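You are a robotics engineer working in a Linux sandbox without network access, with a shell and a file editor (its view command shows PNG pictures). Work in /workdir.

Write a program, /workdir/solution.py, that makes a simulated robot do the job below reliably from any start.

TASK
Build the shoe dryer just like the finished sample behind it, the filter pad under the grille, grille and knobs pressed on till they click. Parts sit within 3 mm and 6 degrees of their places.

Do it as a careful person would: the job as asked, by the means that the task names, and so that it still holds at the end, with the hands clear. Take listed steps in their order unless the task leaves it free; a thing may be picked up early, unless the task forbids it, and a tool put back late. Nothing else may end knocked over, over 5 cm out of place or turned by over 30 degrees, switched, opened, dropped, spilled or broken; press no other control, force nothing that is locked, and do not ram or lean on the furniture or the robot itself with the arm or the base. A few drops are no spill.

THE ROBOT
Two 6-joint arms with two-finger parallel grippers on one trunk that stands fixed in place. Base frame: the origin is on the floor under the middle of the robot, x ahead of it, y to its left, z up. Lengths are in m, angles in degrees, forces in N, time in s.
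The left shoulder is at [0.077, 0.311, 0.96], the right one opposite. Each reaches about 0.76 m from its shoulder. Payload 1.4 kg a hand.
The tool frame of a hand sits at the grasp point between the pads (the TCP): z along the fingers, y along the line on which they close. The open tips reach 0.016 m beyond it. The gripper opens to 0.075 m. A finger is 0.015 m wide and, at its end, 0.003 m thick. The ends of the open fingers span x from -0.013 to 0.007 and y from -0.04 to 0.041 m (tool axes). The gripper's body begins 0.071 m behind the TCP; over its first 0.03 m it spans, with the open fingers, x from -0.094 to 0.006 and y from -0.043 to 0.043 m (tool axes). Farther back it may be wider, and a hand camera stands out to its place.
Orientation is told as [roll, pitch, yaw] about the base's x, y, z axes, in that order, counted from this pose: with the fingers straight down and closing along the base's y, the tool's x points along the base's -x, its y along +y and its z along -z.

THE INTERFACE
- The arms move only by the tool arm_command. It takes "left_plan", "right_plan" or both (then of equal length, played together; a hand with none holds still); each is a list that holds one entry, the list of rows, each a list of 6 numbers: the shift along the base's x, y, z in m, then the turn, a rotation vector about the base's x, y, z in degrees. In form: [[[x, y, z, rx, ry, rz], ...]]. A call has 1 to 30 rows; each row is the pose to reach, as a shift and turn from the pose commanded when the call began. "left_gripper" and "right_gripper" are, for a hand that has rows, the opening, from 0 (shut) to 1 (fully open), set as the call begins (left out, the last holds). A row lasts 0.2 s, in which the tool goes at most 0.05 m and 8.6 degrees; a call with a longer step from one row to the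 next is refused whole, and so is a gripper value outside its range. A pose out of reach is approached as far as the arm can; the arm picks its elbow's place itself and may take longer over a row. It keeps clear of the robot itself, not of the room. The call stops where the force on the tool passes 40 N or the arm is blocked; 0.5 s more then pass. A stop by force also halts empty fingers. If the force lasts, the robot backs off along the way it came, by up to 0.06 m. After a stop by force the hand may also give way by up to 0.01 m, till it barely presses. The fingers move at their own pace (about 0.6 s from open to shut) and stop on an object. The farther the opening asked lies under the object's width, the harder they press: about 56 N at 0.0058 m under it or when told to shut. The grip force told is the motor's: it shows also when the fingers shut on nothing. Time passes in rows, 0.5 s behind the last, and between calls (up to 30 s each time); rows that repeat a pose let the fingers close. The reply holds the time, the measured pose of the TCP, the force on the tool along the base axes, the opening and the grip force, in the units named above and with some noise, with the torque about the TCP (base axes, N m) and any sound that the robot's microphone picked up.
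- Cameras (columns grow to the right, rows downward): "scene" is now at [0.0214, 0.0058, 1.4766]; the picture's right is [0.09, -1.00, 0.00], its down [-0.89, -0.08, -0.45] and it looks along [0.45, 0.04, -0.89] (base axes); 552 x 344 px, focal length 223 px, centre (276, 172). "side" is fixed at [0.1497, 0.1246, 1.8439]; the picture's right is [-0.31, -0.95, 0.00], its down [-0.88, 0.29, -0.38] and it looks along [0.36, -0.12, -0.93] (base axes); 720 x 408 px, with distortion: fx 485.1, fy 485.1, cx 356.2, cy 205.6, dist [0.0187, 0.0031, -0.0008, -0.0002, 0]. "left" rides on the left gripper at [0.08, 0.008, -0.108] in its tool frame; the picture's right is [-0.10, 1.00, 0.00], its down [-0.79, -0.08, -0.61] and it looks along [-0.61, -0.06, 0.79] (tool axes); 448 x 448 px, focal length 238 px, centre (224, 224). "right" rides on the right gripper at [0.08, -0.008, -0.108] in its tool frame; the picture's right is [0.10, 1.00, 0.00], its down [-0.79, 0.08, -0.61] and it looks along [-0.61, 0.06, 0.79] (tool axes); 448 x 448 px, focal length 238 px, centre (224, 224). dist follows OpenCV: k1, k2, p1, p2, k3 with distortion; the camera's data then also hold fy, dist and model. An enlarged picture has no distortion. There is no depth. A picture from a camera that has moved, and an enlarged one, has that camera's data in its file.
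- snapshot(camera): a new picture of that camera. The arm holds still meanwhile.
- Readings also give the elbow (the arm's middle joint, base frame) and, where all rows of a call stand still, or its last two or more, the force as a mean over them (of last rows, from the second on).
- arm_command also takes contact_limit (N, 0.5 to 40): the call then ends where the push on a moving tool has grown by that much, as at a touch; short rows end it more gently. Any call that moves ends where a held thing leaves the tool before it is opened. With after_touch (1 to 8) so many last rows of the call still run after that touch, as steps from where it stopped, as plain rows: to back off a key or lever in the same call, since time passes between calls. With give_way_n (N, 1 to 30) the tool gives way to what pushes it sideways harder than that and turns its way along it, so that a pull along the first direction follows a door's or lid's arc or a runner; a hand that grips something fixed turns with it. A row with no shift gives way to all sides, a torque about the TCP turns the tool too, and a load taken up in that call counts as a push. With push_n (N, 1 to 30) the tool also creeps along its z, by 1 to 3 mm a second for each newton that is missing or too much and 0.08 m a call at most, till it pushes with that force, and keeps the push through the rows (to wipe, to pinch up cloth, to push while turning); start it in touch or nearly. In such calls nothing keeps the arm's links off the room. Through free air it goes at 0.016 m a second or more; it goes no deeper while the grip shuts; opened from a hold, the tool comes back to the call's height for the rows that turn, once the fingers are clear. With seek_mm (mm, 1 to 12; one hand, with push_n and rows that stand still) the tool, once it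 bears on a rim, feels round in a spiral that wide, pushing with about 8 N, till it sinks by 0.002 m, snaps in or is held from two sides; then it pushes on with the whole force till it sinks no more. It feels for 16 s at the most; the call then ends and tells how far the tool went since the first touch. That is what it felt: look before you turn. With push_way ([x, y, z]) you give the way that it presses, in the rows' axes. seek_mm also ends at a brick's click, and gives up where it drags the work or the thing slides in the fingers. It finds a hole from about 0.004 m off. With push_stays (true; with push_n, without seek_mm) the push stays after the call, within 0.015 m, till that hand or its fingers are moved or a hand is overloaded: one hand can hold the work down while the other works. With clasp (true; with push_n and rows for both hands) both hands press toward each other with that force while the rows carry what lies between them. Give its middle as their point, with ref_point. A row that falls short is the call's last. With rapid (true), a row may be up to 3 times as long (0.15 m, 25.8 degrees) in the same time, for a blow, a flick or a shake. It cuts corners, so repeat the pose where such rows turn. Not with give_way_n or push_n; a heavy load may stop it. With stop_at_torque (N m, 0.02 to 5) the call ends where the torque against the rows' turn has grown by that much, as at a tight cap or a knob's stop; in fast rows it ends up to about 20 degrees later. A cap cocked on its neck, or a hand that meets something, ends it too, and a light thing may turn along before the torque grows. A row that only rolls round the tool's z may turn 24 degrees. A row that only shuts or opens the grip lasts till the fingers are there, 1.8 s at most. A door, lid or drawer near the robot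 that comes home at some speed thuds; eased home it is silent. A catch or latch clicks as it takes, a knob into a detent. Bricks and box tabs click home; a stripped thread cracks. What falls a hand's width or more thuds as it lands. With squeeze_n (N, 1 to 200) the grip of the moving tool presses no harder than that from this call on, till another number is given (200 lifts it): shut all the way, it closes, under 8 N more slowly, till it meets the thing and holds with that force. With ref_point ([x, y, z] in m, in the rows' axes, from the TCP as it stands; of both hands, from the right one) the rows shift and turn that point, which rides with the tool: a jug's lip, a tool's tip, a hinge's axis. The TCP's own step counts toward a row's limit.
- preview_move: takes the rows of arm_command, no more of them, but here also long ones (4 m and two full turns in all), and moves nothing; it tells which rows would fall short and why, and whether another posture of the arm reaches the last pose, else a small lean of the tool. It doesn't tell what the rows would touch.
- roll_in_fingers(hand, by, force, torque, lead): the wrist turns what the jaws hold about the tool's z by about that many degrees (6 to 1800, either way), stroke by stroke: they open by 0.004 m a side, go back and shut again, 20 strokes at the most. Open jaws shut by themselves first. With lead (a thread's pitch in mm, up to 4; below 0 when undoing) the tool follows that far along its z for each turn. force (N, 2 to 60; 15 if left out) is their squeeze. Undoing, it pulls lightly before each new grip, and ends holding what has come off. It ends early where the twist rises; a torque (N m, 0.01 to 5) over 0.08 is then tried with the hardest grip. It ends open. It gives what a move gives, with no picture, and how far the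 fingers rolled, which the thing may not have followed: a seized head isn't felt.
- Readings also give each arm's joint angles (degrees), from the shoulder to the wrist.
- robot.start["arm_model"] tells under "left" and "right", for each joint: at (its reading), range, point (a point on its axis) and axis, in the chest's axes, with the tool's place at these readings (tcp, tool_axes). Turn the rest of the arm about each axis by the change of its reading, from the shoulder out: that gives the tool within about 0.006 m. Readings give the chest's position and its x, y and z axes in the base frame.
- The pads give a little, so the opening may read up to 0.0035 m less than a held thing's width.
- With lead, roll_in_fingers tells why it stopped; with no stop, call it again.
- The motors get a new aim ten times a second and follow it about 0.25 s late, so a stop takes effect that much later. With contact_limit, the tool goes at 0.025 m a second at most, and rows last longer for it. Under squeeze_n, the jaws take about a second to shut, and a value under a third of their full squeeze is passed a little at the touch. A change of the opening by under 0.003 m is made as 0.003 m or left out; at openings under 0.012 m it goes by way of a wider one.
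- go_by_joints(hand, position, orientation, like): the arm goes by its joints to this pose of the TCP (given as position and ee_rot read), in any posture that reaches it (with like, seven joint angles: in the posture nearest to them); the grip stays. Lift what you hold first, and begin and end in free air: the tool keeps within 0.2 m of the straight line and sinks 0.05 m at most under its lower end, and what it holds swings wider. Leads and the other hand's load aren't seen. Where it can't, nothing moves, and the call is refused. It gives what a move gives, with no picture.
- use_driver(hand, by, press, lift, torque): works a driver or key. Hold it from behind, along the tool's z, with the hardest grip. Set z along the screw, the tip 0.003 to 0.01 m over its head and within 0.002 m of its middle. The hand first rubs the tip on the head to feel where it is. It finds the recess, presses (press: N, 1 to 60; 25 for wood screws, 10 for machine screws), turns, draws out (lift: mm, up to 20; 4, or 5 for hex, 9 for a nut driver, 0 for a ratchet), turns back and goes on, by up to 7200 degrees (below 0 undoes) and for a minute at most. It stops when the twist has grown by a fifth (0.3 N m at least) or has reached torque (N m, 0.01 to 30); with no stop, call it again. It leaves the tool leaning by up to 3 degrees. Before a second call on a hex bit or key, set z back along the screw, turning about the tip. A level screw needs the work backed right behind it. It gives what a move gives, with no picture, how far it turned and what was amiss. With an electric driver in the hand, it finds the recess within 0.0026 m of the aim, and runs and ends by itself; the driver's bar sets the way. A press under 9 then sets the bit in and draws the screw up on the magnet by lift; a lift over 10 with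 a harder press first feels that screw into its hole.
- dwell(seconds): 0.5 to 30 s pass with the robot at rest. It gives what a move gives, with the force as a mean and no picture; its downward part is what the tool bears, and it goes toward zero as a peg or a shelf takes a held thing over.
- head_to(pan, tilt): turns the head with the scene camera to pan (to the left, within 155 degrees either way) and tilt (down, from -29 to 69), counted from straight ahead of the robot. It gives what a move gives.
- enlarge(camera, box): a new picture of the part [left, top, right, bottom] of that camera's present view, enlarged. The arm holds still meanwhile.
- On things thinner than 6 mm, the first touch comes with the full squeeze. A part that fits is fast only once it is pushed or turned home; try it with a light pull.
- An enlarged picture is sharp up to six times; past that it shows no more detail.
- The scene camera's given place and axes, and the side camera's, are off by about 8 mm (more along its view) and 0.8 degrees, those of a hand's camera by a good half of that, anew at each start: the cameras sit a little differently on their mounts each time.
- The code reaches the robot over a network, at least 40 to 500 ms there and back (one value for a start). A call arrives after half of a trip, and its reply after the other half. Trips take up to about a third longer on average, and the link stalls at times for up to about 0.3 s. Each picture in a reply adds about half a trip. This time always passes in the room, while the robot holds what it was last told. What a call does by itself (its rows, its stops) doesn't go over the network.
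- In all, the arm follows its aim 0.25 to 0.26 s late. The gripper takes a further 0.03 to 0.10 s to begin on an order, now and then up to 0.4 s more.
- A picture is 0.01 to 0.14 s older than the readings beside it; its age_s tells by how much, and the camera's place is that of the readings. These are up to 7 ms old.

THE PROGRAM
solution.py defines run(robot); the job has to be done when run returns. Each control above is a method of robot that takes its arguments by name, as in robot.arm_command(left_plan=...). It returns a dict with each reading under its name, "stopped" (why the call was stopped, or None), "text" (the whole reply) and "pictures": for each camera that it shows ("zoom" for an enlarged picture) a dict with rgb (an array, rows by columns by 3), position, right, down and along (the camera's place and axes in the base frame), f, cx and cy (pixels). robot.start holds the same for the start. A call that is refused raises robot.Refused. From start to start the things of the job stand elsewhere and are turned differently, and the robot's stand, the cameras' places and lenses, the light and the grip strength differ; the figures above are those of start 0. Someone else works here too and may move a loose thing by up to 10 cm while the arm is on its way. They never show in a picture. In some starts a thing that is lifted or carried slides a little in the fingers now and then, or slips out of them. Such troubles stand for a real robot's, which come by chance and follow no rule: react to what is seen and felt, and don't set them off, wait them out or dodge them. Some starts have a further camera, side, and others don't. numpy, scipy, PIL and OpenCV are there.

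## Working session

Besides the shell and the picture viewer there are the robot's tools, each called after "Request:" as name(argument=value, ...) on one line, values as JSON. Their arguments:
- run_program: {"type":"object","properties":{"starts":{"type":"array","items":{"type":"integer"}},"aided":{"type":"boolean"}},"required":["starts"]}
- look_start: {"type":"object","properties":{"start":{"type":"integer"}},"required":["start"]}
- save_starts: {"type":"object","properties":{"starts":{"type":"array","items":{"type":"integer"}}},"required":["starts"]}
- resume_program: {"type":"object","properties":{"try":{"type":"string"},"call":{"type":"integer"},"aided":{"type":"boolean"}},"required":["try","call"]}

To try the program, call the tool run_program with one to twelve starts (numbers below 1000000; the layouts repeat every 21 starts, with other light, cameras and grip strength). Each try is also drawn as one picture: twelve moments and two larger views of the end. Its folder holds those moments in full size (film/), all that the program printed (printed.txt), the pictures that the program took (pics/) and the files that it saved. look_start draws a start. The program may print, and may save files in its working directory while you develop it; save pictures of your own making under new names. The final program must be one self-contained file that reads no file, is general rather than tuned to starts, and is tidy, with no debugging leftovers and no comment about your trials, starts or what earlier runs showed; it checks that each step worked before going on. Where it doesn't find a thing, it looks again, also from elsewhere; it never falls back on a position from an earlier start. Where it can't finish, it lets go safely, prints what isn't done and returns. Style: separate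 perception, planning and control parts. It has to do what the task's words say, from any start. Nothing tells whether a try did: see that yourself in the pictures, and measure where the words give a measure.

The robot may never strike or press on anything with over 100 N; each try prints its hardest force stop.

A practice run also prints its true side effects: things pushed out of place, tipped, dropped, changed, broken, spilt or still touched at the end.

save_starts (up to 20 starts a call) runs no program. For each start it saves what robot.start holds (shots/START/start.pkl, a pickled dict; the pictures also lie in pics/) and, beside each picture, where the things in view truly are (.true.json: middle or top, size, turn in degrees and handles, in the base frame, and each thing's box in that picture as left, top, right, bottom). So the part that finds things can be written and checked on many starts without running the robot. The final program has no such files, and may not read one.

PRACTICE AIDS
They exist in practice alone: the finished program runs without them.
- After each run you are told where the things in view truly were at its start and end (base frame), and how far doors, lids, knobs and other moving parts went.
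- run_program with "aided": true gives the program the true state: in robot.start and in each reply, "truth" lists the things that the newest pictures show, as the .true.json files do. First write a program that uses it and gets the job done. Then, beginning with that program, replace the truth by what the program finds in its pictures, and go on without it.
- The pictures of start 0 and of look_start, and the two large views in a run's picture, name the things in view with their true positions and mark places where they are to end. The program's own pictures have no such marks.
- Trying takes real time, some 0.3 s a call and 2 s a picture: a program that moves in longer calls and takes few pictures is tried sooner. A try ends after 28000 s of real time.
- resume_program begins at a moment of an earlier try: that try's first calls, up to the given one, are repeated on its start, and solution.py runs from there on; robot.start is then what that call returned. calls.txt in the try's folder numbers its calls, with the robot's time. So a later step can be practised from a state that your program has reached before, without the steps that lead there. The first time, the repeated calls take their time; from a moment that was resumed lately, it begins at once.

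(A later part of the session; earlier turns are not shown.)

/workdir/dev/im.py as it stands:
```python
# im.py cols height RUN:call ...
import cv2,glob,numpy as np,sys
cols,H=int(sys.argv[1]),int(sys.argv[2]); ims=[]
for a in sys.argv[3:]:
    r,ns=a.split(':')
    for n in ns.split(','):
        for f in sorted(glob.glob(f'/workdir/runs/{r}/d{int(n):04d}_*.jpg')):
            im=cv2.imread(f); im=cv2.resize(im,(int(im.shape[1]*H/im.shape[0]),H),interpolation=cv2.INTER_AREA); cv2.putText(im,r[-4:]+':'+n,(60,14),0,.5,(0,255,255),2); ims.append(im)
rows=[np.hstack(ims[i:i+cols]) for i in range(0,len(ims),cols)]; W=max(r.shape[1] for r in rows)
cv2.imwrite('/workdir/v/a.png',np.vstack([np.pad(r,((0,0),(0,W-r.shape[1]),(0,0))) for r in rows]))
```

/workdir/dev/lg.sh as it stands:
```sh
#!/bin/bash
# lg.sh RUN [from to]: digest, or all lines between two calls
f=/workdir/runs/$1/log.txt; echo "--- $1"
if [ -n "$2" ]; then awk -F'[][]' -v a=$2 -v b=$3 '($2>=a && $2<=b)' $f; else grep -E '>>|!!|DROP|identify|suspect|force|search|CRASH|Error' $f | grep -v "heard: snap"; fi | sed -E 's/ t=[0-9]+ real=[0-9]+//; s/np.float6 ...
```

View /workdir/v/a.png

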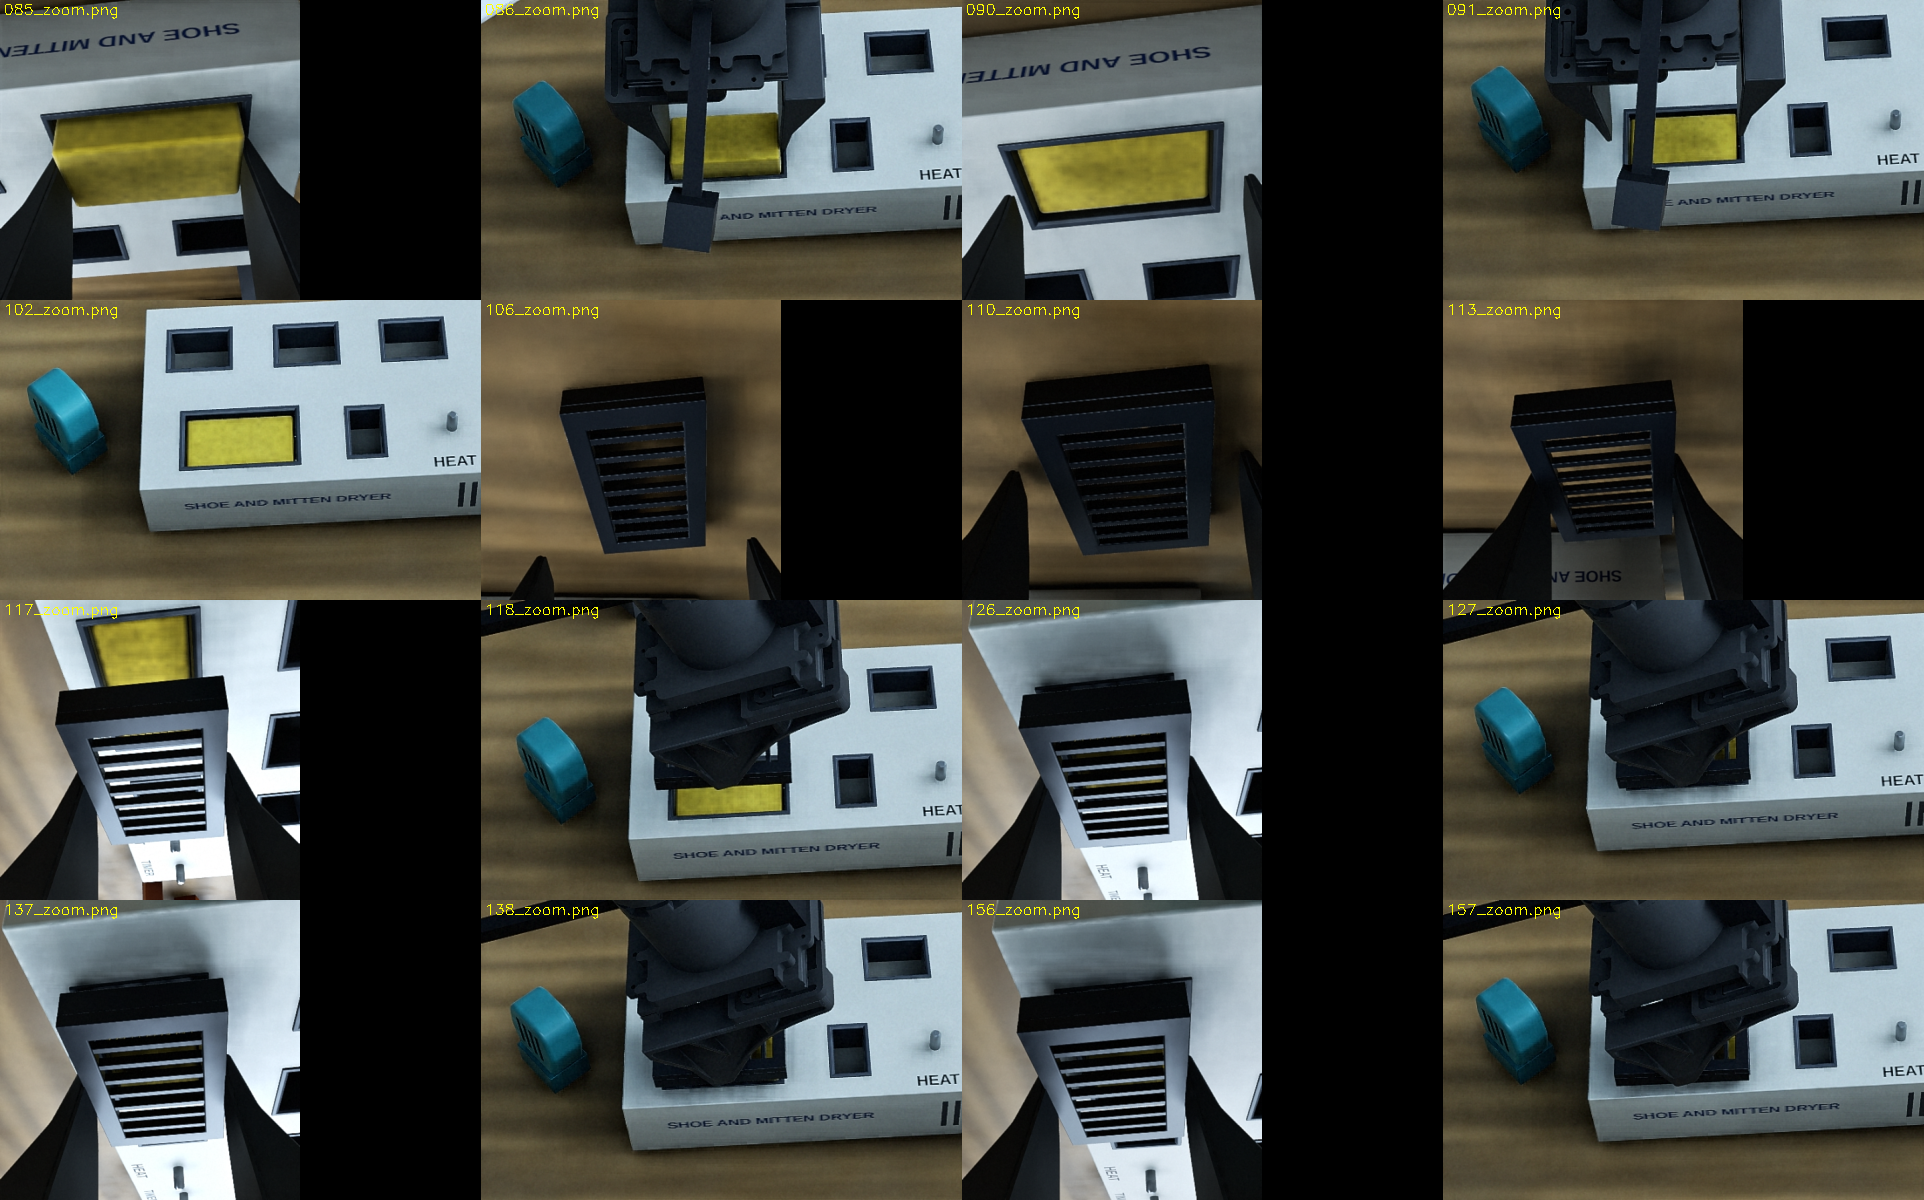

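Request:
run_program(starts=[200,204,205,338,307,333,374,385,359,346,308,387], aided=true)

```text
start 200: the program ran to its end; ended at 1409 s after 836 calls; force stops 0; side effects: none; picture: runs/053_start200/film.png
truly, at the start (base frame, m): long duct middle [0.399, 0.288, 0.807], turned 51.0 degrees; long duct middle [0.594, -0.309, 0.807], turned 119.0 degrees; short duct middle [0.663, 0.107, 0.787], turned 97.0 degrees; short duct middle [0.432, -0.426, 0.787], turned 115.0 degrees; shoe nozzle middle [0.47, -0.249, 0.763], turned 164.0 degrees; shoe nozzle middle [0.631, 0.387, 0.763], turned -30.0 degrees; mitten nozzle middle [0.468, 0.33, 0.769], turned -19.0 degrees; mitten nozzle middle [0.697, -0.299, 0.769], turned -15.0 degrees; filter pad middle [0.429, -0.128, 0.749], turned -83.0 degrees; cedar block middle [0.717, -0.08, 0.762], turned 86.0 degrees; filter grille middle [0.4, 0.086, 0.746], turned -94.0 degrees; heat knob middle [0.491, 0.147, 0.749], turned -52.0 degrees; timer knob middle [0.414, -0.303, 0.749], turned -92.0 degrees; dryer base middle [0.57, -0.02, 0.771], turned -90.0 degrees
truly, at the end (base frame, m): long duct middle [0.6, 0.073, 0.837], turned 90.0 degrees; long duct middle [0.6, 0.011, 0.837], turned 90.0 degrees; short duct middle [0.6, -0.113, 0.817], turned 90.0 degrees; short duct middle [0.6, -0.051, 0.817], turned 90.0 degrees; shoe nozzle middle [0.59, 0.01, 0.913], turned -90.0 degrees; shoe nozzle middle [0.59, 0.073, 0.913], turned -91.0 degrees; mitten nozzle middle [0.6, -0.051, 0.879], turned -90.0 degrees; mitten nozzle middle [0.601, -0.113, 0.879], turned -90.0 degrees; filter pad middle [0.538, 0.05, 0.779], turned -90.0 degrees; cedar block middle [0.538, -0.02, 0.792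], turned 91.0 degrees; filter grille middle [0.538, 0.05, 0.796], turned 90.0 degrees; heat knob middle [0.538, -0.068, 0.8], turned 24.0 degrees; timer knob middle [0.538, -0.118, 0.8], turned 56.0 degrees
[836] end t=1407 real=1312 cpu=110 585MB
[836] The shoe dryer is built.

start 204: the program ran to its end; ended at 918 s after 610 calls; force stops 0; side effects: none; picture: runs/053_start204/film.png
truly, at the start (base frame, m): long duct middle [0.631, 0.383, 0.807], turned -52.0 degrees; long duct middle [0.561, -0.24, 0.807], turned -28.0 degrees; short duct middle [0.672, 0.113, 0.787], turned 39.0 degrees; short duct middle [0.675, -0.197, 0.787], turned -27.0 degrees; shoe nozzle middle [0.476, -0.346, 0.763], turned -78.0 degrees; shoe nozzle middle [0.492, 0.373, 0.763], turned 20.0 degrees; mitten nozzle middle [0.522, 0.152, 0.769], turned -141.0 degrees; mitten nozzle middle [0.569, -0.392, 0.769], turned 144.0 degrees; filter pad middle [0.392, -0.036, 0.749], turned -123.0 degrees; cedar block middle [0.456, -0.227, 0.762], turned -14.0 degrees; filter grille middle [0.367, 0.069, 0.746], turned -170.0 degrees; heat knob middle [0.478, 0.24, 0.749], turned 95.0 degrees; timer knob middle [0.375, -0.335, 0.749], turned 60.0 degrees; dryer base middle [0.52, -0.02, 0.771], turned -90.0 degrees
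truly, at the end (base frame, m): long duct middle [0.55, 0.073, 0.837], turned -90.0 degrees; long duct middle [0.55, 0.011, 0.837], turned -90.0 degrees; short duct middle [0.55, -0.051, 0.817], turned 90.0 degrees; short duct middle [0.55, -0.113, 0.817], turned -90.0 degrees; shoe nozzle middle [0.54, 0.073, 0.913], turned -90.0 degrees; shoe nozzle middle [0.54, 0.011, 0.913], turned -90.0 degrees; mitten nozzle middle [0.551, -0.112, 0.879], turned -90.0 degrees; mitten nozzle middle [0.551, -0.051, 0.879], turned 90.0 degrees; filter pad middle [0.488, 0.05, 0.779], turned -89.0 degrees; cedar block middle [0.489, -0.02, 0.792], turned -90.0 degrees; filter grille middle [0.488, 0.05, 0.796], turned 90.0 degrees; heat knob middle [0.488, -0.068, 0.8], turned 51.0 degrees; timer knob middle [0.488, -0.118, 0.8], turned -16.0 degrees
[610] end t=917 real=893 cpu=87 585MB
[610] The shoe dryer is built.

start 205: the program ran to its end; ended at 1130 s after 778 calls; force stops 0; side effects: none; picture: runs/053_start205/film.png
truly, at the start (base frame, m): long duct middle [0.549, 0.128, 0.807], turned 30.0 degrees; long duct middle [0.639, -0.51, 0.807], turned -121.0 degrees; short duct middle [0.453, 0.276, 0.787], turned -87.0 degrees; short duct middle [0.351, -0.107, 0.787], turned 172.0 degrees; shoe nozzle middle [0.316, -0.26, 0.763], turned -123.0 degrees; shoe nozzle middle [0.595, 0.278, 0.763], turned -150.0 degrees; mitten nozzle middle [0.481, 0.187, 0.769], turned 155.0 degrees; mitten nozzle middle [0.541, -0.44, 0.769], turned 151.0 degrees; filter pad middle [0.451, -0.349, 0.749], turned 43.0 degrees; cedar block middle [0.374, -0.168, 0.762], turned -61.0 degrees; filter grille middle [0.379, 0.025, 0.746], turned 166.0 degrees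; heat knob middle [0.393, 0.108, 0.749], turned 42.0 degrees; timer knob middle [0.408, -0.467, 0.749], turned 104.0 degrees; dryer base middle [0.52, -0.12, 0.771], turned -90.0 degrees; folded football shirt middle [0.475, 0.757, 0.791], turned -90.0 degrees
truly, at the end (base frame, m): long duct middle [0.55, -0.027, 0.837], turned 90.0 degrees; long duct middle [0.55, -0.089, 0.837], turned -90.0 degrees; short duct middle [0.55, -0.213, 0.817], turned -90.0 degrees; short duct middle [0.55, -0.151, 0.817], turned 90.0 degrees; shoe nozzle middle [0.54, -0.089, 0.913], turned -90.0 degrees; shoe nozzle middle [0.54, -0.028, 0.913], turned -90.0 degrees; mitten nozzle middle [0.55, -0.213, 0.879], turned 90.0 degrees; mitten nozzle middle [0.551, -0.15, 0.879], turned 90.0 degrees; filter pad middle [0.488, -0.05, 0.779], turned 91.0 degrees; cedar block middle [0.488, -0.12, 0.792], turned 90.0 degrees; filter grille middle [0.488, -0.05, 0.796], turned -90.0 degrees; heat knob middle [0.488, -0.168, 0.8], turned -121.0 degrees; timer knob middle [0.488, -0.218, 0.8], turned 14.0 degrees
[778] end t=1130 real=1143 cpu=102 417MB
[778] The shoe dryer is built.

start 338: the program ran to its end; ended at 1181 s after 683 calls; force stops 0; side effects: none; picture: runs/053_start338/film.png
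truly, at the start (base frame, m): long duct middle [0.535, 0.164, 0.807], turned 29.0 degrees; long duct middle [0.408, -0.321, 0.807], turned -117.0 degrees; short duct middle [0.329, -0.134, 0.787], turned -147.0 degrees; short duct middle [0.601, -0.424, 0.787], turned -107.0 degrees; shoe nozzle middle [0.648, -0.069, 0.763], turned -3.0 degrees; shoe nozzle middle [0.452, 0.297, 0.763], turned 113.0 degrees; mitten nozzle middle [0.552, 0.104, 0.769], turned -99.0 degrees; mitten nozzle middle [0.33, -0.322, 0.769], turned 100.0 degrees; filter pad middle [0.488, -0.313, 0.749], turned 62.0 degrees; cedar block middle [0.472, -0.388, 0.762], turned 135.0 degrees; filter grille middle [0.395, -0.036, 0.746], turned -49.0 degrees; heat knob middle [0.388, 0.13, 0.749], turned -100.0 degrees; timer knob middle [0.501, -0.5, 0.749], turned 22.0 degrees; dryer base middle [0.52, -0.12, 0.771], turned -90.0 degrees; folded football shirt middle [0.475, 0.757, 0.791], turned -90.0 degrees
truly, at the end (base frame, m): long duct middle [0.55, -0.089, 0.837], turned -90.0 degrees; long duct middle [0.55, -0.027, 0.837], turned -90.0 degrees; short duct middle [0.55, -0.151, 0.817], turned -90.0 degrees; short duct middle [0.55, -0.213, 0.817], turned -90.0 degrees; shoe nozzle middle [0.54, -0.088, 0.913], turned -90.0 degrees; shoe nozzle middle [0.54, -0.026, 0.913], turned -90.0 degrees; mitten nozzle middle [0.551, -0.212, 0.879], turned -90.0 degrees; mitten nozzle middle [0.551, -0.15, 0.879], turned 90.0 degrees; filter pad middle [0.488, -0.05, 0.779], turned 90.0 degrees; cedar block middle [0.488, -0.12, 0.792], turned 91.0 degrees; filter grille middle [0.488, -0.05, 0.796], turned -90.0 degrees; heat knob middle [0.488, -0.168, 0.8], turned 93.0 degrees;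 timer knob middle [0.488, -0.218, 0.8], turned 20.0 degrees
[683] end t=1180 real=1125 cpu=124 594MB
[683] The shoe dryer is built.

start 307: the program ran to its end; ended at 1064 s after 653 calls; force stops 0; side effects: none; picture: runs/053_start307/film.png
truly, at the start (base frame, m): long duct middle [0.529, 0.009, 0.807], turned 86.0 degrees; long duct middle [0.668, -0.505, 0.807], turned -130.0 degrees; short duct middle [0.395, -0.241, 0.787], turned 11.0 degrees; short duct middle [0.547, -0.36, 0.787], turned 87.0 degrees; shoe nozzle middle [0.396, -0.43, 0.763], turned -155.0 degrees; shoe nozzle middle [0.666, 0.034, 0.763], turned -41.0 degrees; mitten nozzle middle [0.502, 0.115, 0.769], turned 59.0 degrees; mitten nozzle middle [0.454, -0.183, 0.769], turned -21.0 degrees; filter pad middle [0.449, -0.326, 0.749], turned 37.0 degrees; cedar block middle [0.714, -0.325, 0.762], turned -85.0 degrees; filter grille middle [0.411, -0.1, 0.746], turned 122.0 degrees; heat knob middle [0.395, 0.037, 0.749], turned -158.0 degrees; timer knob middle [0.508, -0.418, 0.749], turned -86.0 degrees; dryer base middle [0.57, -0.17, 0.771], turned -90.0 degrees
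truly, at the end (base frame, m): long duct middle [0.6, -0.077, 0.837], turned 90.0 degrees; long duct middle [0.6, -0.139, 0.837], turned -90.0 degrees; short duct middle [0.6, -0.201, 0.817], turned 90.0 degrees; short duct middle [0.6, -0.263, 0.817], turned 90.0 degrees; shoe nozzle middle [0.59, -0.076, 0.913], turned -90.0 degrees; shoe nozzle middle [0.59, -0.138, 0.913], turned -90.0 degrees; mitten nozzle middle [0.601, -0.262, 0.879], turned 90.0 degrees; mitten nozzle middle [0.601, -0.2, 0.879], turned -90.0 degrees; filter pad middle [0.538, -0.1, 0.779], turned -90.0 degrees; cedar block middle [0.538, -0.17, 0.792], turned -90.0 degrees; filter grille middle [0.538, -0.1, 0.796], turned -90.0 degrees; heat knob middle [0.538, -0.218, 0.8], turned 9.0 degrees; timer knob middle [0.538, -0.268, 0.8], turned -150.0 degrees
[653] end t=1063 real=1026 cpu=103 396MB
[653] The shoe dryer is built.

start 333: the program ran to its end; ended at 1232 s after 735 calls; force stops 0; side effects: none; picture: runs/053_start333/film.png
truly, at the start (base frame, m): long duct middle [0.632, 0.155, 0.807], turned 64.0 degrees; long duct middle [0.601, -0.333, 0.807], turned 10.0 degrees; short duct middle [0.484, 0.102, 0.787], turned 101.0 degrees; short duct middle [0.676, -0.176, 0.787], turned 137.0 degrees; shoe nozzle middle [0.33, -0.204, 0.763], turned -125.0 degrees; shoe nozzle middle [0.558, 0.173, 0.763], turned 95.0 degrees; mitten nozzle middle [0.676, 0.217, 0.769], turned 15.0 degrees; mitten nozzle middle [0.398, -0.143, 0.769], turned 80.0 degrees; filter pad middle [0.354, -0.295, 0.749], turned -132.0 degrees; cedar block middle [0.505, -0.563, 0.762], turned 139.0 degrees; filter grille middle [0.354, 0.019, 0.746], turned 139.0 degrees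; heat knob middle [0.434, 0.086, 0.749], turned 178.0 degrees; timer knob middle [0.431, -0.389, 0.749], turned 68.0 degrees; dryer base middle [0.52, -0.12, 0.771], turned -90.0 degrees; folded football shirt middle [0.475, 0.757, 0.791], turned -90.0 degrees; folded football shirt middle [0.47, 0.758, 0.771], turned -89.0 degrees
truly, at the end (base frame, m): long duct middle [0.55, -0.027, 0.837], turned -90.0 degrees; long duct middle [0.55, -0.089, 0.837], turned 90.0 degrees; short duct middle [0.55, -0.151, 0.817], turned 90.0 degrees; short duct middle [0.55, -0.213, 0.817], turned -90.0 degrees; shoe nozzle middle [0.54, -0.026, 0.913], turned -90.0 degrees; shoe nozzle middle [0.54, -0.089, 0.913], turned -90.0 degrees; mitten nozzle middle [0.551, -0.212, 0.879], turned -90.0 degrees; mitten nozzle middle [0.551, -0.151, 0.879], turned 90.0 degrees; filter pad middle [0.488, -0.05, 0.779], turned -90.0 degrees; cedar block middle [0.488, -0.12, 0.792], turned -90.0 degrees; filter grille middle [0.488, -0.05, 0.796], turned -90.0 degrees; heat knob middle [0.488, -0.168, 0.8], turned 90.0 degrees; timer knob middle [0.488, -0.218, 0.8], turned 69.0 degrees
[735] end t=1232 real=1181 cpu=170 614MB
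[735] The shoe dryer is built.

start 374: the program ran to its end; ended at 1382 s after 704 calls; force stops 0; side effects: none; picture: runs/053_start374/film.png
truly, at the start (base frame, m): long duct middle [0.612, 0.058, 0.807], turned -87.0 degrees; long duct middle [0.615, -0.287, 0.807], turned -121.0 degrees; short duct middle [0.53, 0.336, 0.787], turned 65.0 degrees; short duct middle [0.469, -0.186, 0.787], turned -25.0 degrees; shoe nozzle middle [0.542, -0.217, 0.763], turned 120.0 degrees; shoe nozzle middle [0.457, 0.324, 0.763], turned 143.0 degrees; mitten nozzle middle [0.634, 0.265, 0.769], turned -123.0 degrees; mitten nozzle middle [0.518, -0.29, 0.769], turned -162.0 degrees; filter pad middle [0.412, -0.068, 0.749], turned -62.0 degrees; cedar block middle [0.548, -0.083, 0.762], turned 93.0 degrees; filter grille middle [0.394, 0.168, 0.746], turned 62.0 degrees; heat knob middle [0.37, 0.307, 0.749], turned -97.0 degrees; timer knob middle [0.36, -0.146, 0.749], turned -156.0 degrees; dryer base middle [0.52, 0.08, 0.771], turned -90.0 degrees
truly, at the end (base frame, m): long duct middle [0.55, 0.111, 0.837], turned -90.0 degrees; long duct middle [0.55, 0.173, 0.837], turned -90.0 degrees; short duct middle [0.55, 0.049, 0.817], turned 90.0 degrees; short duct middle [0.55, -0.013, 0.817], turned -90.0 degrees; shoe nozzle middle [0.539, 0.112, 0.913], turned -90.0 degrees; shoe nozzle middle [0.54, 0.173, 0.913], turned -90.0 degrees; mitten nozzle middle [0.55, 0.048, 0.879], turned -90.0 degrees; mitten nozzle middle [0.55, -0.013, 0.879], turned -90.0 degrees; filter pad middle [0.489, 0.149, 0.779], turned -90.0 degrees; cedar block middle [0.488, 0.08, 0.792], turned 90.0 degrees; filter grille middle [0.488, 0.15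, 0.796], turned 90.0 degrees; heat knob middle [0.488, 0.032, 0.8], turned 38.0 degrees; timer knob middle [0.488, -0.018, 0.8], turned -138.0 degrees
[704] end t=1380 real=1229 cpu=133 574MB
[704] The shoe dryer is built.

start 385: the program ran to its end; ended at 1325 s after 672 calls; force stops 0; side effects: none; picture: runs/053_start385/film.png
truly, at the start (base frame, m): long duct middle [0.678, 0.13, 0.807], turned 3.0 degrees; long duct middle [0.476, -0.239, 0.807], turned -57.0 degrees; short duct middle [0.5, -0.039, 0.787], turned -170.0 degrees; short duct middle [0.476, -0.587, 0.787], turned 136.0 degrees; shoe nozzle middle [0.646, -0.448, 0.763], turned -75.0 degrees; shoe nozzle middle [0.533, 0.125, 0.763], turned 63.0 degrees; mitten nozzle middle [0.409, -0.186, 0.769], turned -127.0 degrees; mitten nozzle middle [0.557, -0.465, 0.769], turned 88.0 degrees; filter pad middle [0.57, -0.395, 0.749], turned -121.0 degrees; cedar block middle [0.484, -0.31, 0.762], turned -50.0 degrees; filter grille middle [0.459, -0.118, 0.746], turned -1.0 degrees; heat knob middle [0.57, 0.061, 0.749], turned -97.0 degrees; timer knob middle [0.477, -0.518, 0.749], turned 89.0 degrees; dryer base middle [0.62, -0.12, 0.771], turned -90.0 degrees
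truly, at the end (base frame, m): long duct middle [0.65, -0.089, 0.837], turned -90.0 degrees; long duct middle [0.65, -0.027, 0.837], turned -90.0 degrees; short duct middle [0.65, -0.151, 0.817], turned 90.0 degrees; short duct middle [0.65, -0.213, 0.817], turned 90.0 degrees; shoe nozzle middle [0.64, -0.026, 0.913], turned -90.0 degrees; shoe nozzle middle [0.64, -0.088, 0.913], turned -90.0 degrees; mitten nozzle middle [0.65, -0.15, 0.879], turned -90.0 degrees; mitten nozzle middle [0.65, -0.212, 0.879], turned 90.0 degrees; filter pad middle [0.588, -0.05, 0.779], turned -90.0 degrees; cedar block middle [0.588, -0.12, 0.792], turned -91.0 degrees; filter grille middle [0.588, -0.05, 0.796], turned 90.0 degrees; heat knob middle [0.588, -0.168, 0.8], turned -159.0 degrees; timer knob middle [0.588, -0.218, 0.8], turned 133.0 degrees
[672] end t=1323 real=1169 cpu=106 488MB
[672] The shoe dryer is built.

start 359: the program ran to its end; ended at 1152 s after 697 calls; force stops 0; side effects: none; picture: runs/053_start359/film.png
truly, at the start (base frame, m): long duct middle [0.535, 0.164, 0.807], turned 29.0 degrees; long duct middle [0.408, -0.321, 0.807], turned -117.0 degrees; short duct middle [0.329, -0.134, 0.787], turned -147.0 degrees; short duct middle [0.601, -0.424, 0.787], turned -107.0 degrees; shoe nozzle middle [0.648, -0.069, 0.763], turned -3.0 degrees; shoe nozzle middle [0.452, 0.297, 0.763], turned 113.0 degrees; mitten nozzle middle [0.552, 0.104, 0.769], turned -99.0 degrees; mitten nozzle middle [0.33, -0.322, 0.769], turned 100.0 degrees; filter pad middle [0.488, -0.313, 0.749], turned 62.0 degrees; cedar block middle [0.472, -0.388, 0.762], turned 135.0 degrees; filter grille middle [0.395, -0.036, 0.746], turned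 -49.0 degrees; heat knob middle [0.388, 0.13, 0.749], turned -100.0 degrees; timer knob middle [0.501, -0.5, 0.749], turned 22.0 degrees; folded football shirt middle [0.475, 0.757, 0.791], turned -90.0 degrees
truly, at the end (base frame, m): long duct middle [0.55, -0.089, 0.837], turned -90.0 degrees; long duct middle [0.55, -0.027, 0.837], turned -90.0 degrees; short duct middle [0.55, -0.151, 0.817], turned 90.0 degrees; short duct middle [0.55, -0.213, 0.817], turned -90.0 degrees; shoe nozzle middle [0.54, -0.089, 0.913], turned -90.0 degrees; shoe nozzle middle [0.54, -0.027, 0.913], turned -90.0 degrees; mitten nozzle middle [0.551, -0.212, 0.879], turned -90.0 degrees; mitten nozzle middle [0.551, -0.151, 0.879], turned 90.0 degrees; filter pad middle [0.488, -0.05, 0.779], turned 90.0 degrees; cedar block middle [0.488, -0.12, 0.792], turned 90.0 degrees; filter grille middle [0.488, -0.05, 0.796], turned -90.0 degrees; heat knob middle [0.488, -0.168, 0.8], turned 94.0 degrees; timer knob middle [0.488, -0.218, 0.8], turned -162.0 degrees
[697] end t=1152 real=1120 cpu=119 602MB
[697] The shoe dryer is built.

start 346: the program ran to its end; ended at 1094 s after 695 calls; force stops 0; side effects: none; picture: runs/053_start346/film.png
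truly, at the start (base frame, m): long duct middle [0.662, 0.019, 0.807], turned 154.0 degrees; long duct middle [0.593, -0.37, 0.807], turned -163.0 degrees; short duct middle [0.589, 0.384, 0.787], turned 41.0 degrees; short duct middle [0.458, -0.362, 0.787], turned -3.0 degrees; shoe nozzle middle [0.656, -0.163, 0.763], turned -21.0 degrees; shoe nozzle middle [0.556, 0.147, 0.763], turned 41.0 degrees; mitten nozzle middle [0.371, 0.307, 0.769], turned -141.0 degrees; mitten nozzle middle [0.636, -0.257, 0.769], turned -102.0 degrees; filter pad middle [0.358, -0.159, 0.749], turned 173.0 degrees; cedar block middle [0.466, -0.24, 0.762], turned -27.0 degrees; filter grille middle [0.465, 0.14, 0.746], turned -66.0 degrees; heat knob middle [0.349, 0.217, 0.749], turned -137.0 degrees; timer knob middle [0.384, -0.365, 0.749], turned 73.0 degrees; dryer base middle [0.52, -0.07, 0.771], turned -90.0 degrees
truly, at the end (base frame, m): long duct middle [0.55, -0.039, 0.837], turned 90.0 degrees; long duct middle [0.55, 0.023, 0.837], turned -90.0 degrees; short duct middle [0.55, -0.163, 0.817], turned -90.0 degrees; short duct middle [0.55, -0.101, 0.817], turned 90.0 degrees; shoe nozzle middle [0.54, 0.024, 0.913], turned -90.0 degrees; shoe nozzle middle [0.54, -0.039, 0.913], turned -90.0 degrees; mitten nozzle middle [0.55, -0.162, 0.879], turned -90.0 degrees; mitten nozzle middle [0.551, -0.1, 0.879], turned -90.0 degrees; filter pad middle [0.489, 0.0, 0.779], turned 90.0 degrees; cedar block middle [0.488, -0.07, 0.792], turned -90.0 degrees; filter grille middle [0.488, 0.0, 0.796], turned -90.0 degrees; heat knob middle [0.488, -0.118, 0.8], turned 88.0 degrees; timer knob middle [0.488, -0.168, 0.8], turned -78.0 degrees
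[695] end t=1094 real=1064 cpu=103 421MB
[695] The shoe dryer is built.

start 308: the program ran to its end; ended at 1513 s after 726 calls; force stops 0; side effects: none; picture: runs/053_start308/film.png
truly, at the start (base frame, m): long duct middle [0.534, 0.258, 0.807], turned 27.0 degrees; long duct middle [0.492, -0.115, 0.807], turned -114.0 degrees; short duct middle [0.756, 0.151, 0.787], turned -85.0 degrees; short duct middle [0.47, -0.047, 0.787], turned 48.0 degrees; shoe nozzle middle [0.783, -0.239, 0.763], turned -56.0 degrees; shoe nozzle middle [0.563, 0.149, 0.763], turned -175.0 degrees; mitten nozzle middle [0.578, 0.38, 0.769], turned 163.0 degrees; mitten nozzle middle [0.693, -0.255, 0.769], turned -91.0 degrees; filter pad middle [0.47, -0.193, 0.749], turned 143.0 degrees; cedar block middle [0.544, -0.346, 0.762], turned 106.0 degrees; filter grille middle [0.461, 0.044, 0.746], turned -21.0 degrees; heat knob middle [0.519, 0.329, 0.749], turned 29.0 degrees; timer knob middle [0.533, -0.419, 0.749], turned -145.0 degrees; dryer base middle [0.62, -0.02, 0.771], turned -90.0 degrees
truly, at the end (base frame, m): long duct middle [0.65, 0.073, 0.837], turned 90.0 degrees; long duct middle [0.65, 0.011, 0.837], turned -90.0 degrees; short duct middle [0.65, -0.113, 0.817], turned -90.0 degrees; short duct middle [0.65, -0.051, 0.817], turned 90.0 degrees; shoe nozzle middle [0.64, 0.011, 0.913], turned -89.0 degrees; shoe nozzle middle [0.64, 0.072, 0.913], turned -90.0 degrees; mitten nozzle middle [0.65, -0.051, 0.879], turned 90.0 degrees; mitten nozzle middle [0.65, -0.112, 0.879], turned -90.0 degrees; filter pad middle [0.588, 0.05, 0.779], turned 90.0 degrees; cedar block middle [0.588, -0.02, 0.792], turned 90.0 degrees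; filter grille middle [0.588, 0.05, 0.796], turned 90.0 degrees; heat knob middle [0.588, -0.068, 0.8], turned 29.0 degrees; timer knob middle [0.588, -0.118, 0.8], turned -25.0 degrees
[726] end t=1512 real=1318 cpu=102 399MB
[726] The shoe dryer is built.

start 387: the program ran to its end; ended at 1088 s after 658 calls; force stops 0; side effects: none; picture: runs/053_start387/film.png
truly, at the start (base frame, m): long duct middle [0.517, 0.505, 0.807], turned -90.0 degrees; long duct middle [0.633, 0.008, 0.807], turned 172.0 degrees; short duct middle [0.503, 0.346, 0.787], turned 96.0 degrees; short duct middle [0.336, -0.191, 0.787], turned 139.0 degrees; shoe nozzle middle [0.73, -0.105, 0.763], turned 175.0 degrees; shoe nozzle middle [0.361, 0.254, 0.763], turned -152.0 degrees; mitten nozzle middle [0.63, 0.075, 0.769], turned -67.0 degrees; mitten nozzle middle [0.373, -0.255, 0.769], turned 8.0 degrees; filter pad middle [0.375, -0.067, 0.749], turned 11.0 degrees; cedar block middle [0.503, -0.171, 0.762], turned -36.0 degrees; filter grille middle [0.344, 0.142, 0.746], turned -110.0 degrees; heat knob middle [0.378, 0.457, 0.749], turned 149.0 degrees; timer knob middle [0.314, -0.284, 0.749], turned 164.0 degrees; dryer base middle [0.52, 0.08, 0.771], turned -90.0 degrees
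truly, at the end (base frame, m): long duct middle [0.55, 0.173, 0.837], turned -90.0 degrees; long duct middle [0.55, 0.111, 0.837], turned 90.0 degrees; short duct middle [0.55, 0.049, 0.817], turned 90.0 degrees; short duct middle [0.55, -0.013, 0.817], turned 90.0 degrees; shoe nozzle middle [0.54, 0.11, 0.913], turned -90.0 degrees; shoe nozzle middle [0.54, 0.173, 0.913], turned -90.0 degrees; mitten nozzle middle [0.551, -0.012, 0.879], turned -90.0 degrees; mitten nozzle middle [0.55, 0.048, 0.879], turned 90.0 degrees; filter pad middle [0.488, 0.15, 0.779], turned 90.0 degrees; cedar block middle [0.488, 0.08, 0.792], turned -90.0 degrees; filter grille middle [0.488, 0.15, 0.796], turned 90.0 degrees; heat knob middle [0.488, 0.032, 0.8], turned 135.0 degrees; timer knob middle [0.488, -0.018, 0.8], turned 179.0 degrees
[658] end t=1088 real=1030 cpu=91 352MB
[658] The shoe dryer is built.
```

```bash
cd /workdir; grep -E 'DROP|Setback|stopped|identify|CRASH|failed|!! \[\] ' runs/053_*/log.txt | cut -c10-200; for r in runs/053_*; do echo -n "${r##*start}:$(grep -c '==' $r/log.txt) "; done; echo; grep -h "lower.*False" runs/053_*/log.txt | wc -l;  grep -h "lower.*True" runs/053_*/log.txt | wc -l; W=170 dev/lg.sh 053_start205 45 190
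```

```text
start200/log.txt:[23] calib view failed (0.6386736035346985, 281)
start200/log.txt:[137] >> Setback: the heat knob isn't where it was.
start200/log.txt:[149] identify heat knob 0.93 at [541.1 244.1 742.7] tilt 1 e[-1.2 0.8 0.2] t0 2s
start205/log.txt:[85] >> Setback: the filter pad has shifted too far in the fingers.
start205/log.txt:[190] >> Setback: the filter pad doesn't go home.
start307/log.txt:[196] >> Setback: the timer knob isn't where it was.
start307/log.txt:[206] identify timer knob 0.87 at [577.4 -458.8 750.1] tilt 0 e[1.3 2.4 -0.1] t0 3s
start308/log.txt:[567] >> Setback: the long duct has shifted too far in the fingers.
start308/log.txt:[583] identify long duct 0.89 at [444.8 84.7 745.1] tilt 90 e[0.6 -0.3 0.9] t90 3s
start333/log.txt:[49] identify mitten nozzle 0.79 at [393.2 -149.7 769.3] tilt 1 e[-0.6 0.2 0.3] t0 16s
start333/log.txt:[53] identify filter pad 0.82 at [347.5 -300.2 749.] tilt 1 e[-1.6 1.5 0.] t0 1s
start333/log.txt:[57] identify cedar block 0.79 at [498.2 -570.1 764.1] tilt 0 e[-0.5 0.4 2.1] t0 10s
start333/log.txt:[653] >> Setback: the shoe nozzle isn't where it was.
start333/log.txt:[664] identify shoe nozzle 0.64 at [594.8 79.5 762.6] tilt 0 e[-0.2 -0.6 -0.4] t0 14s
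start333/log.txt:[676] identify shoe nozzle 0.88 at [595.1 79. 761.3] tilt 0 e[0.1 -1. -1.7] t0 2s
start346/log.txt:[78] >> Setback: the filter pad doesn't sit right.
start346/log.txt:[151] !! [] stopped in row 5 (left hand): the arm was blocked (hand on something outside); the commanded pose is now the measured one [482.8 6.6 807.]
start346/log.txt:[151] >> Setback: the left arm was stopped (stopped in row 5 (left hand): the arm was blocked (hand on something outside); the commanded pose is now the measured one).
start359/log.txt:[153] !! [] stopped in row 5 (right hand): the arm was blocked (hand on something outside); the commanded pose is now the measured one [487.3 -48.1 808.3]
start359/log.txt:[153] >> Setback: the right arm was stopped (stopped in row 5 (right hand): the arm was blocked (hand on something outside); the commanded pose is now the measured one).
start374/log.txt:[56] >> Setback: the filter pad has shifted too far in the fingers.
start374/log.txt:[490] >> Setback: the long duct isn't where it was.
start374/log.txt:[500] identify long duct 0.91 at [604.1 63.7 803.7] tilt 0 e[-2.1 0.2 -1.] t0 3s
start374/log.txt:[505] >> Setback: the long duct isn't where it was.
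start374/log.txt:[515] identify long duct 0.92 at [606. 62.9 803.2] tilt 0 e[-0.2 -0.7 -1.4] t0 4s
start385/log.txt:[48] identify filter pad 0.69 at [559.7 -386.8 740.3] tilt 1 e[-1.1 1.5 -0.5] t0 10s
start385/log.txt:[52] identify cedar block 0.75 at [472.5 -300.7 755.3] tilt 1 e[-3. 1.9 1.6] t0 12s
start387/log.txt:[49] >> Setback: the filter pad isn't where it was.
start387/log.txt:[59] identify filter pad 0.93 at [320.5 -40.3 742.] tilt 1 e[-4.4 -1.1 4.] t0 4s
200:19 204:15 205:16 307:17 308:19 333:19 338:18 346:17 359:18 374:20 385:17 387:16 
16
156
--- 053_start205
[45] tips right (array([1.2, 0.4, -2.]), array([0.3, -0.1, -1.5]))
[45] calib right 7 res [0.4 0.2 0.5 0.1 0.1 0.1] [-0.2 0. 0.7 -1.5 -1.4 0.9 -0.3 0.4 0.9 5.1 -0.8 8.8 -0. 0. -0.1 2. 1.5 -8.3 0.1 0.6 -0.3] [102.7 98.8 98.6]
[46] == filter pad right seat cost 1.5 w 60 tilt 10>10 from [458.9 -355.9 741.6] to [500.2 -56.4 771.6]
[49] look 0.86 moved [-2.5 -0.2 0.6 -0.5 -0.4 -0.4] e[-2.2 -1.2 0.7] t0 tool err 
[52] look 0.87 moved [-0.3 -0.6 -0.3 -0.3 -0.4 -0.1] e[-2.6 -1.7 0.4] t0 tool err [0.5 -1.4 0.9 -0.2 -0.5 -0.]
[55] hold 0.94 [-0.5 -0.6 1.4 0.3 -1.8 0.3] w 0.0598
[59] seat 0.87 [1.2 -3.8 38.4 -0.4 -0.8 -0.7] dhold [0.6 -0. -1.3 -0.8] e[0.5 -0.8 -0.5] t3
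[65] seat 0.90 [-1. -0.1 22.9 -0.2 0.4 0.1] dhold [0.1 -0.2 -0.1 0.2] e[0.4 -0. -0.1] t4
[73] seat 0.88 [-1. 0.9 24.3 0.2 0. 0.3] dhold [-0.1 -0.1 0.1 -0.] e[0.3 -0.1 0.4] t3
[80] seat 0.89 [0.2 1.2 25.4 -0. -0.1 -0.] dhold [-0.1 0. 0.1 -0.1] e[0.5 -0.8 -0.5] t3
[81] lower 25.4 15:6.9/5,3N False [-0.1 0.2]
[85] seat 0.87 [-2.1 -0.1 31.9 0.1 -2.5 -0.4] dhold [0.4 0.3 -1.1 -3.2] e[0.8 -0.1 -0.] t2
[85] >> Setback: the filter pad has shifted too far in the fingers.
[87] hold 0.93 [0.1 0.1 -0.1 -0.3 -0.1 -0.1] w 0.0598
[89] hold 0.92 [-0.3 -0.4 0.5 -0.1 -0.3 -0.1] w 0.0598
[99] == filter pad right seat cost 1.7 w 32 tilt 20>20 from [413.5 -243.4 741.6] to [500.2 -56.4 771.6]
[103] look 0.88 moved [-3.8 1.3 1.2 0. 0.3 -0.] e[-3.4 1. 1.2] t0 tool err 
[106] look 0.80 moved [-0. 0.6 0. -0.4 0.1 0.1] e[-3.5 1.7 1.2] t0 tool err [0.1 1.2 0.3 -0.5 -0.1 -0.3]
[109] hold 0.81 [1.8 -0.5 -2.6 -0.3 0.1 -0.1] w 0.032
[113] seat 0.78 [0.7 -2.3 37.3 0.6 0.1 0.3] dhold [0.1 0. -0.1 -0.5] e[0. -0.4 0.3] t1
[118] seat 0.81 [0.2 -0.3 23.5 -0.5 -0. 0.1] dhold [0.4 -0.1 -0.5 0.2] e[0.5 -0.3 0.5] t1
[119] lower 23.5 11:4.7/5,1N False [-0. 0.5]
[123] seat 0.80 [-2.7 -1.5 27.7 -0.6 0.8 0.3] dhold [-0.2 -0. 0.4 -0.4] e[0.7 -0.5 0.7] t1
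[128] seat 0.82 [-0.3 -0.4 25.5 -0.4 -0.2 -0.] dhold [0.2 0. -0.3 0.4] e[0. -0.4 0.5] t1
[132] seat 0.83 [0. -1. 23.8 -0.4 0.2 -0.] dhold [0. 0. -0.1 0.1] e[0.4 -0.9 0.8] t1
[133] lower 23.8 12:4.5/5,1N False [-0.9 0.2]
[137] seat 0.78 [-4.5 -3. 26.8 -0.4 1. 0.2] dhold [-0.2 -0. 0.4 -0.5] e[-0. 0. 0.9] t1
[142] seat 0.82 [0.7 -0.7 24.4 -0.2 0. -0.4] dhold [0. 0. -0.2 0.3] e[-0. -0.7 0.5] t1
[149] seat 0.80 [0.4 1.5 25.6 -0.1 -0.3 0.] dhold [0. 0. -0.1 0.1] e[0.7 -0.5 0.6] t1
[150] lower 25.6 15:6.3/4,1N False [-0.2 -1.4]
[154] seat 0.80 [-2.5 -0.3 28.5 2.8 0.5 0.5] dhold [0. -0.1 0.2 -3.6] e[0.9 -0.8 0.5] t3
[158] seat 0.81 [-0.5 -1.2 25. 1.2 0.5 -0.] dhold [0.2 0. -0.5 -0.6] e[-0.1 -0.4 1.] t1
[164] seat 0.83 [0.1 -1.8 25.1 -0.1 -0.1 -0.] dhold [0. 0. -0.1 0.1] e[0.5 -0.8 1.2] t1
[165] lower 25.1 14:5.8/5,2N False [0.1 0.4]
[169] seat 0.79 [-3.4 -2.9 28.7 -0.1 0.8 0.1] dhold [-0.2 -0. 0.3 -0.6] e[0.1 -0.9 0.8] t1
[174] seat 0.82 [-1.8 -0.7 23.8 -0.1 0.1 -0.3] dhold [0. -0. -0. 0.1] e[0.6 -0.7 0.9] t1
[175] lower 23.8 12:4.5/3,1N False [1.6 0.5]
[179] seat 0.80 [-3.9 -2.2 28.8 -0.6 0.5 -0.2] dhold [-0. 0. -0. 0.] e[0.5 -0.2 0.9] t1
[183] seat 0.81 [1.4 0.7 24.5 -0.6 -0. -0.5] dhold [0.1 0.1 -0.3 0.4] e[0.7 -0.2 1.5] t1
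[188] seat 0.82 [1.2 0.2 24.6 -0.2 -0.3 -0.2] dhold [0. -0. -0. 0.] e[0.4 -0.7 0.6] t1
[189] lower 24.6 13:5.1/5,1N False [-0.7 -0.6]
[190] >> Setback: the filter pad doesn't go home.
```

```bash
cd /workdir && grep -h "lower\|==" runs/053_start205/log.txt | cut -c1-150 | sed -n 9,50p; grep -A8 "== filter pad.*seat" runs/05*/log.txt runs/046*/log.txt runs/045*/log.txt -h | grep -c lower; for r in runs/053_* runs/046_* runs/045_*; do awk '/==/{p=($0~/filter pad/)} p&&/lower/{printf "%s %s %s | ", $3,$4,$5}' $r/log.txt; done
```

```text
[189] lower 24.6 13:5.1/5,1N False [-0.7 -0.6]
[204] == filter pad right seat cost 1.8 w 60 tilt 30>30 from [411. -244.5 741.7] to [500.2 -56.4 771.6] t=302 real=323
[230] lower 23.7 11:6.4/4,2N True [-0.5 -0.3]
[243] == filter grille right seat cost 1.7 w 44 tilt 10>10 from [392.3 20.4 741.6] to [500.2 -56.4 791.6] t=350 real=371
[271] lower 6.3 15:4.8/6,2N 24:5.1/9,2N 34:5.8/10,2N 43:6.3/12,3N 53:6.9/15,5N 62:7.8/19,2N 15:5.6/3,2N 11:5.6/2,1N True [-0.1 0.4]
[281] == heat knob right seat cost 1.5 w 28 tilt 15>15 from [407.6 103. 741.6] to [498.5 -174.4 792.6] t=406 real=425
[310] lower 16.6 25:4.6/11,1N 37:5.1/16,1N 11:4.0/4,2N False [-0.4 -0.2]
[322] lower 14.8 23:3.8/10,1N 35:4.2/16,1N 9:3.2/4,0N False [-0.2 -0.7]
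[344] lower 14.0 22:12.5/6,1N 29:13.0/7,1N 37:13.9/12,0N 45:14.3/13,4N 52:14.6/16,4N 60:15.6/19,3N 22:13.6/3,0N 18:13.7/3,1N True [1.1 0.5]
[354] == timer knob right seat cost 1.3 w 28 tilt 0>0 from [414.6 -472.9 741.6] to [497.7 -224.4 792.6] t=503 real=546
[382] lower 15.8 25:14.9/6,1N 32:15.4/10,1N 39:15.9/11,2N 47:16.4/14,5N 54:16.5/15,3N 61:16.9/19,4N 69:18.3/22,4N 25:16.1/5,2N 22:16.1/3,2N True [0.1 
[392] == cedar block right seat cost 1.1 w 28 tilt 5>5 from [384.5 -173. 741.6] to [499.2 -126.4 771.6] t=556 real=601
[421] lower 24.4 33:24.3/5,2N 30:24.1/3,2N True [-0. 0.3]
[431] == short duct right seat cost 1.0 w 32 tilt 20>20 from [362.5 -111.3 741.6] to [560.6 -158.3 771.6] t=612 real=655
[460] lower 24.9 34:24.9/5,1N 31:24.7/2,1N True [-0.6 0.5]
[470] == short duct left table cost 2.0 w 32 tilt 0>0 from [470.1 270.7 741.6] to [373.9 75.5 741.6] t=674 real=714
[490] == short duct right seat cost 1.0 w 32 tilt 15>15 from [374.8 76.9 741.6] to [559.7 -220.3 771.6] t=713 real=742
[515] lower 22.3 29:23.0/4,1N 27:22.7/2,1N True [0.3 0.2]
[525] == mitten nozzle right seat cost 1.1 w 42 tilt 25>25 from [547.5 -448. 741.6] to [560.6 -158.3 851.6] t=765 real=788
[553] lower 16.0 23:16.6/2,1N 20:16.5/2,0N True [1.7 -0.2]
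[563] == mitten nozzle right seat cost 1.7 w 42 tilt 45>45 from [496.9 180.9 741.6] to [559.7 -220.3 851.6] t=818 real=840
[598] lower 16.7 24:15.9/3,0N 20:15.8/1,0N True [3.5 0.3]
[608] == long duct left seat cost 1.3 w 32 tilt 40>40 from [564.7 121.1 741.5] to [562.4 -34.4 771.6] t=884 real=911
[632] lower 23.9 32:23.7/4,1N 28:23.5/2,1N True [1.3 0.2]
[643] == long duct right seat cost 1.6 w 32 tilt 40>40 from [643.7 -518.1 741.7] to [561.5 -96.3 771.6] t=935 real=959
[673] lower 24.1 32:24.0/5,1N 29:23.9/3,1N True [0.3 -0.7]
[683] == shoe nozzle left seat cost 1.4 w 34 tilt 45>45 from [616.7 260.8 741.7] to [562.4 -34.4 891.6] t=997 real=1021
[725] lower 19.4 29:18.7/3,2N 25:18.5/-0,2N True [2.5 -0.]
[735] == shoe nozzle right seat cost 1.4 w 34 tilt 30>30 from [332.3 -273. 741.7] to [561.5 -96.3 891.6] t=1068 real=1087
[768] lower 16.7 24:16.6/4,5N 21:16.7/1,2N True [0.8 -0.6]
26
24.1 12:7.9/4,1N True | 23.3 11:7.3/4,1N True | 25.4 15:6.9/5,3N False | 23.5 11:4.7/5,1N False | 23.8 12:4.5/5,1N False | 25.6 15:6.3/4,1N False | 25.1 14:5.8/5,2N False | 23.8 12:4.5/3,1N False | 24.6 13:5.1/5,1N False | 23.7 11:6.4/4,2N True | 26.4 16:9.4/5,2N True | 25.0 14:10.8/2,1N True | 23.0 10:8.2/2,2N True | 23.6 11:7.6/3,2N True | 24.1 12:8.2/1,0N True | 24.8 14:7.9/5,2N True | 23.7 12:5.8/5,1N True | 25.3 14:5.3/5,1N False | 23.9 11:4.4/1,1N False | 25.0 14:8.4/3,2N True | 23.6 11:9.8/2,1N True | 23.3 11:3.0/4,1N False | 25.0 14:10.9/2,1N True | 24.9 14:7.8/4,1N True | 22.4 10:9.2/1,3N True | 24.4 13:8.6/5,2N True | 24.8 13:9.0/3,1N True | 24.8 13:10.7/2,3N True | 24.3 12:6.5/3,1N True | 22.5 10:7.7/0,0N True | 22.3 8:7.7/-0,5N True | 23.7 11:8.2/2,1N True | 23.5 11:9.2/2,0N True | 23.8 11:7.8/1,1N True | 24.4 13:4.5/4,1N False | 25.2 13:11.2/1,1N True | 23.3 11:9.1/0,1N True | 
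```

```bash
cd /workdir && python3 dev/im.py 2 420 053_start205:118,123,132,137 
```

```text
(no output)
```

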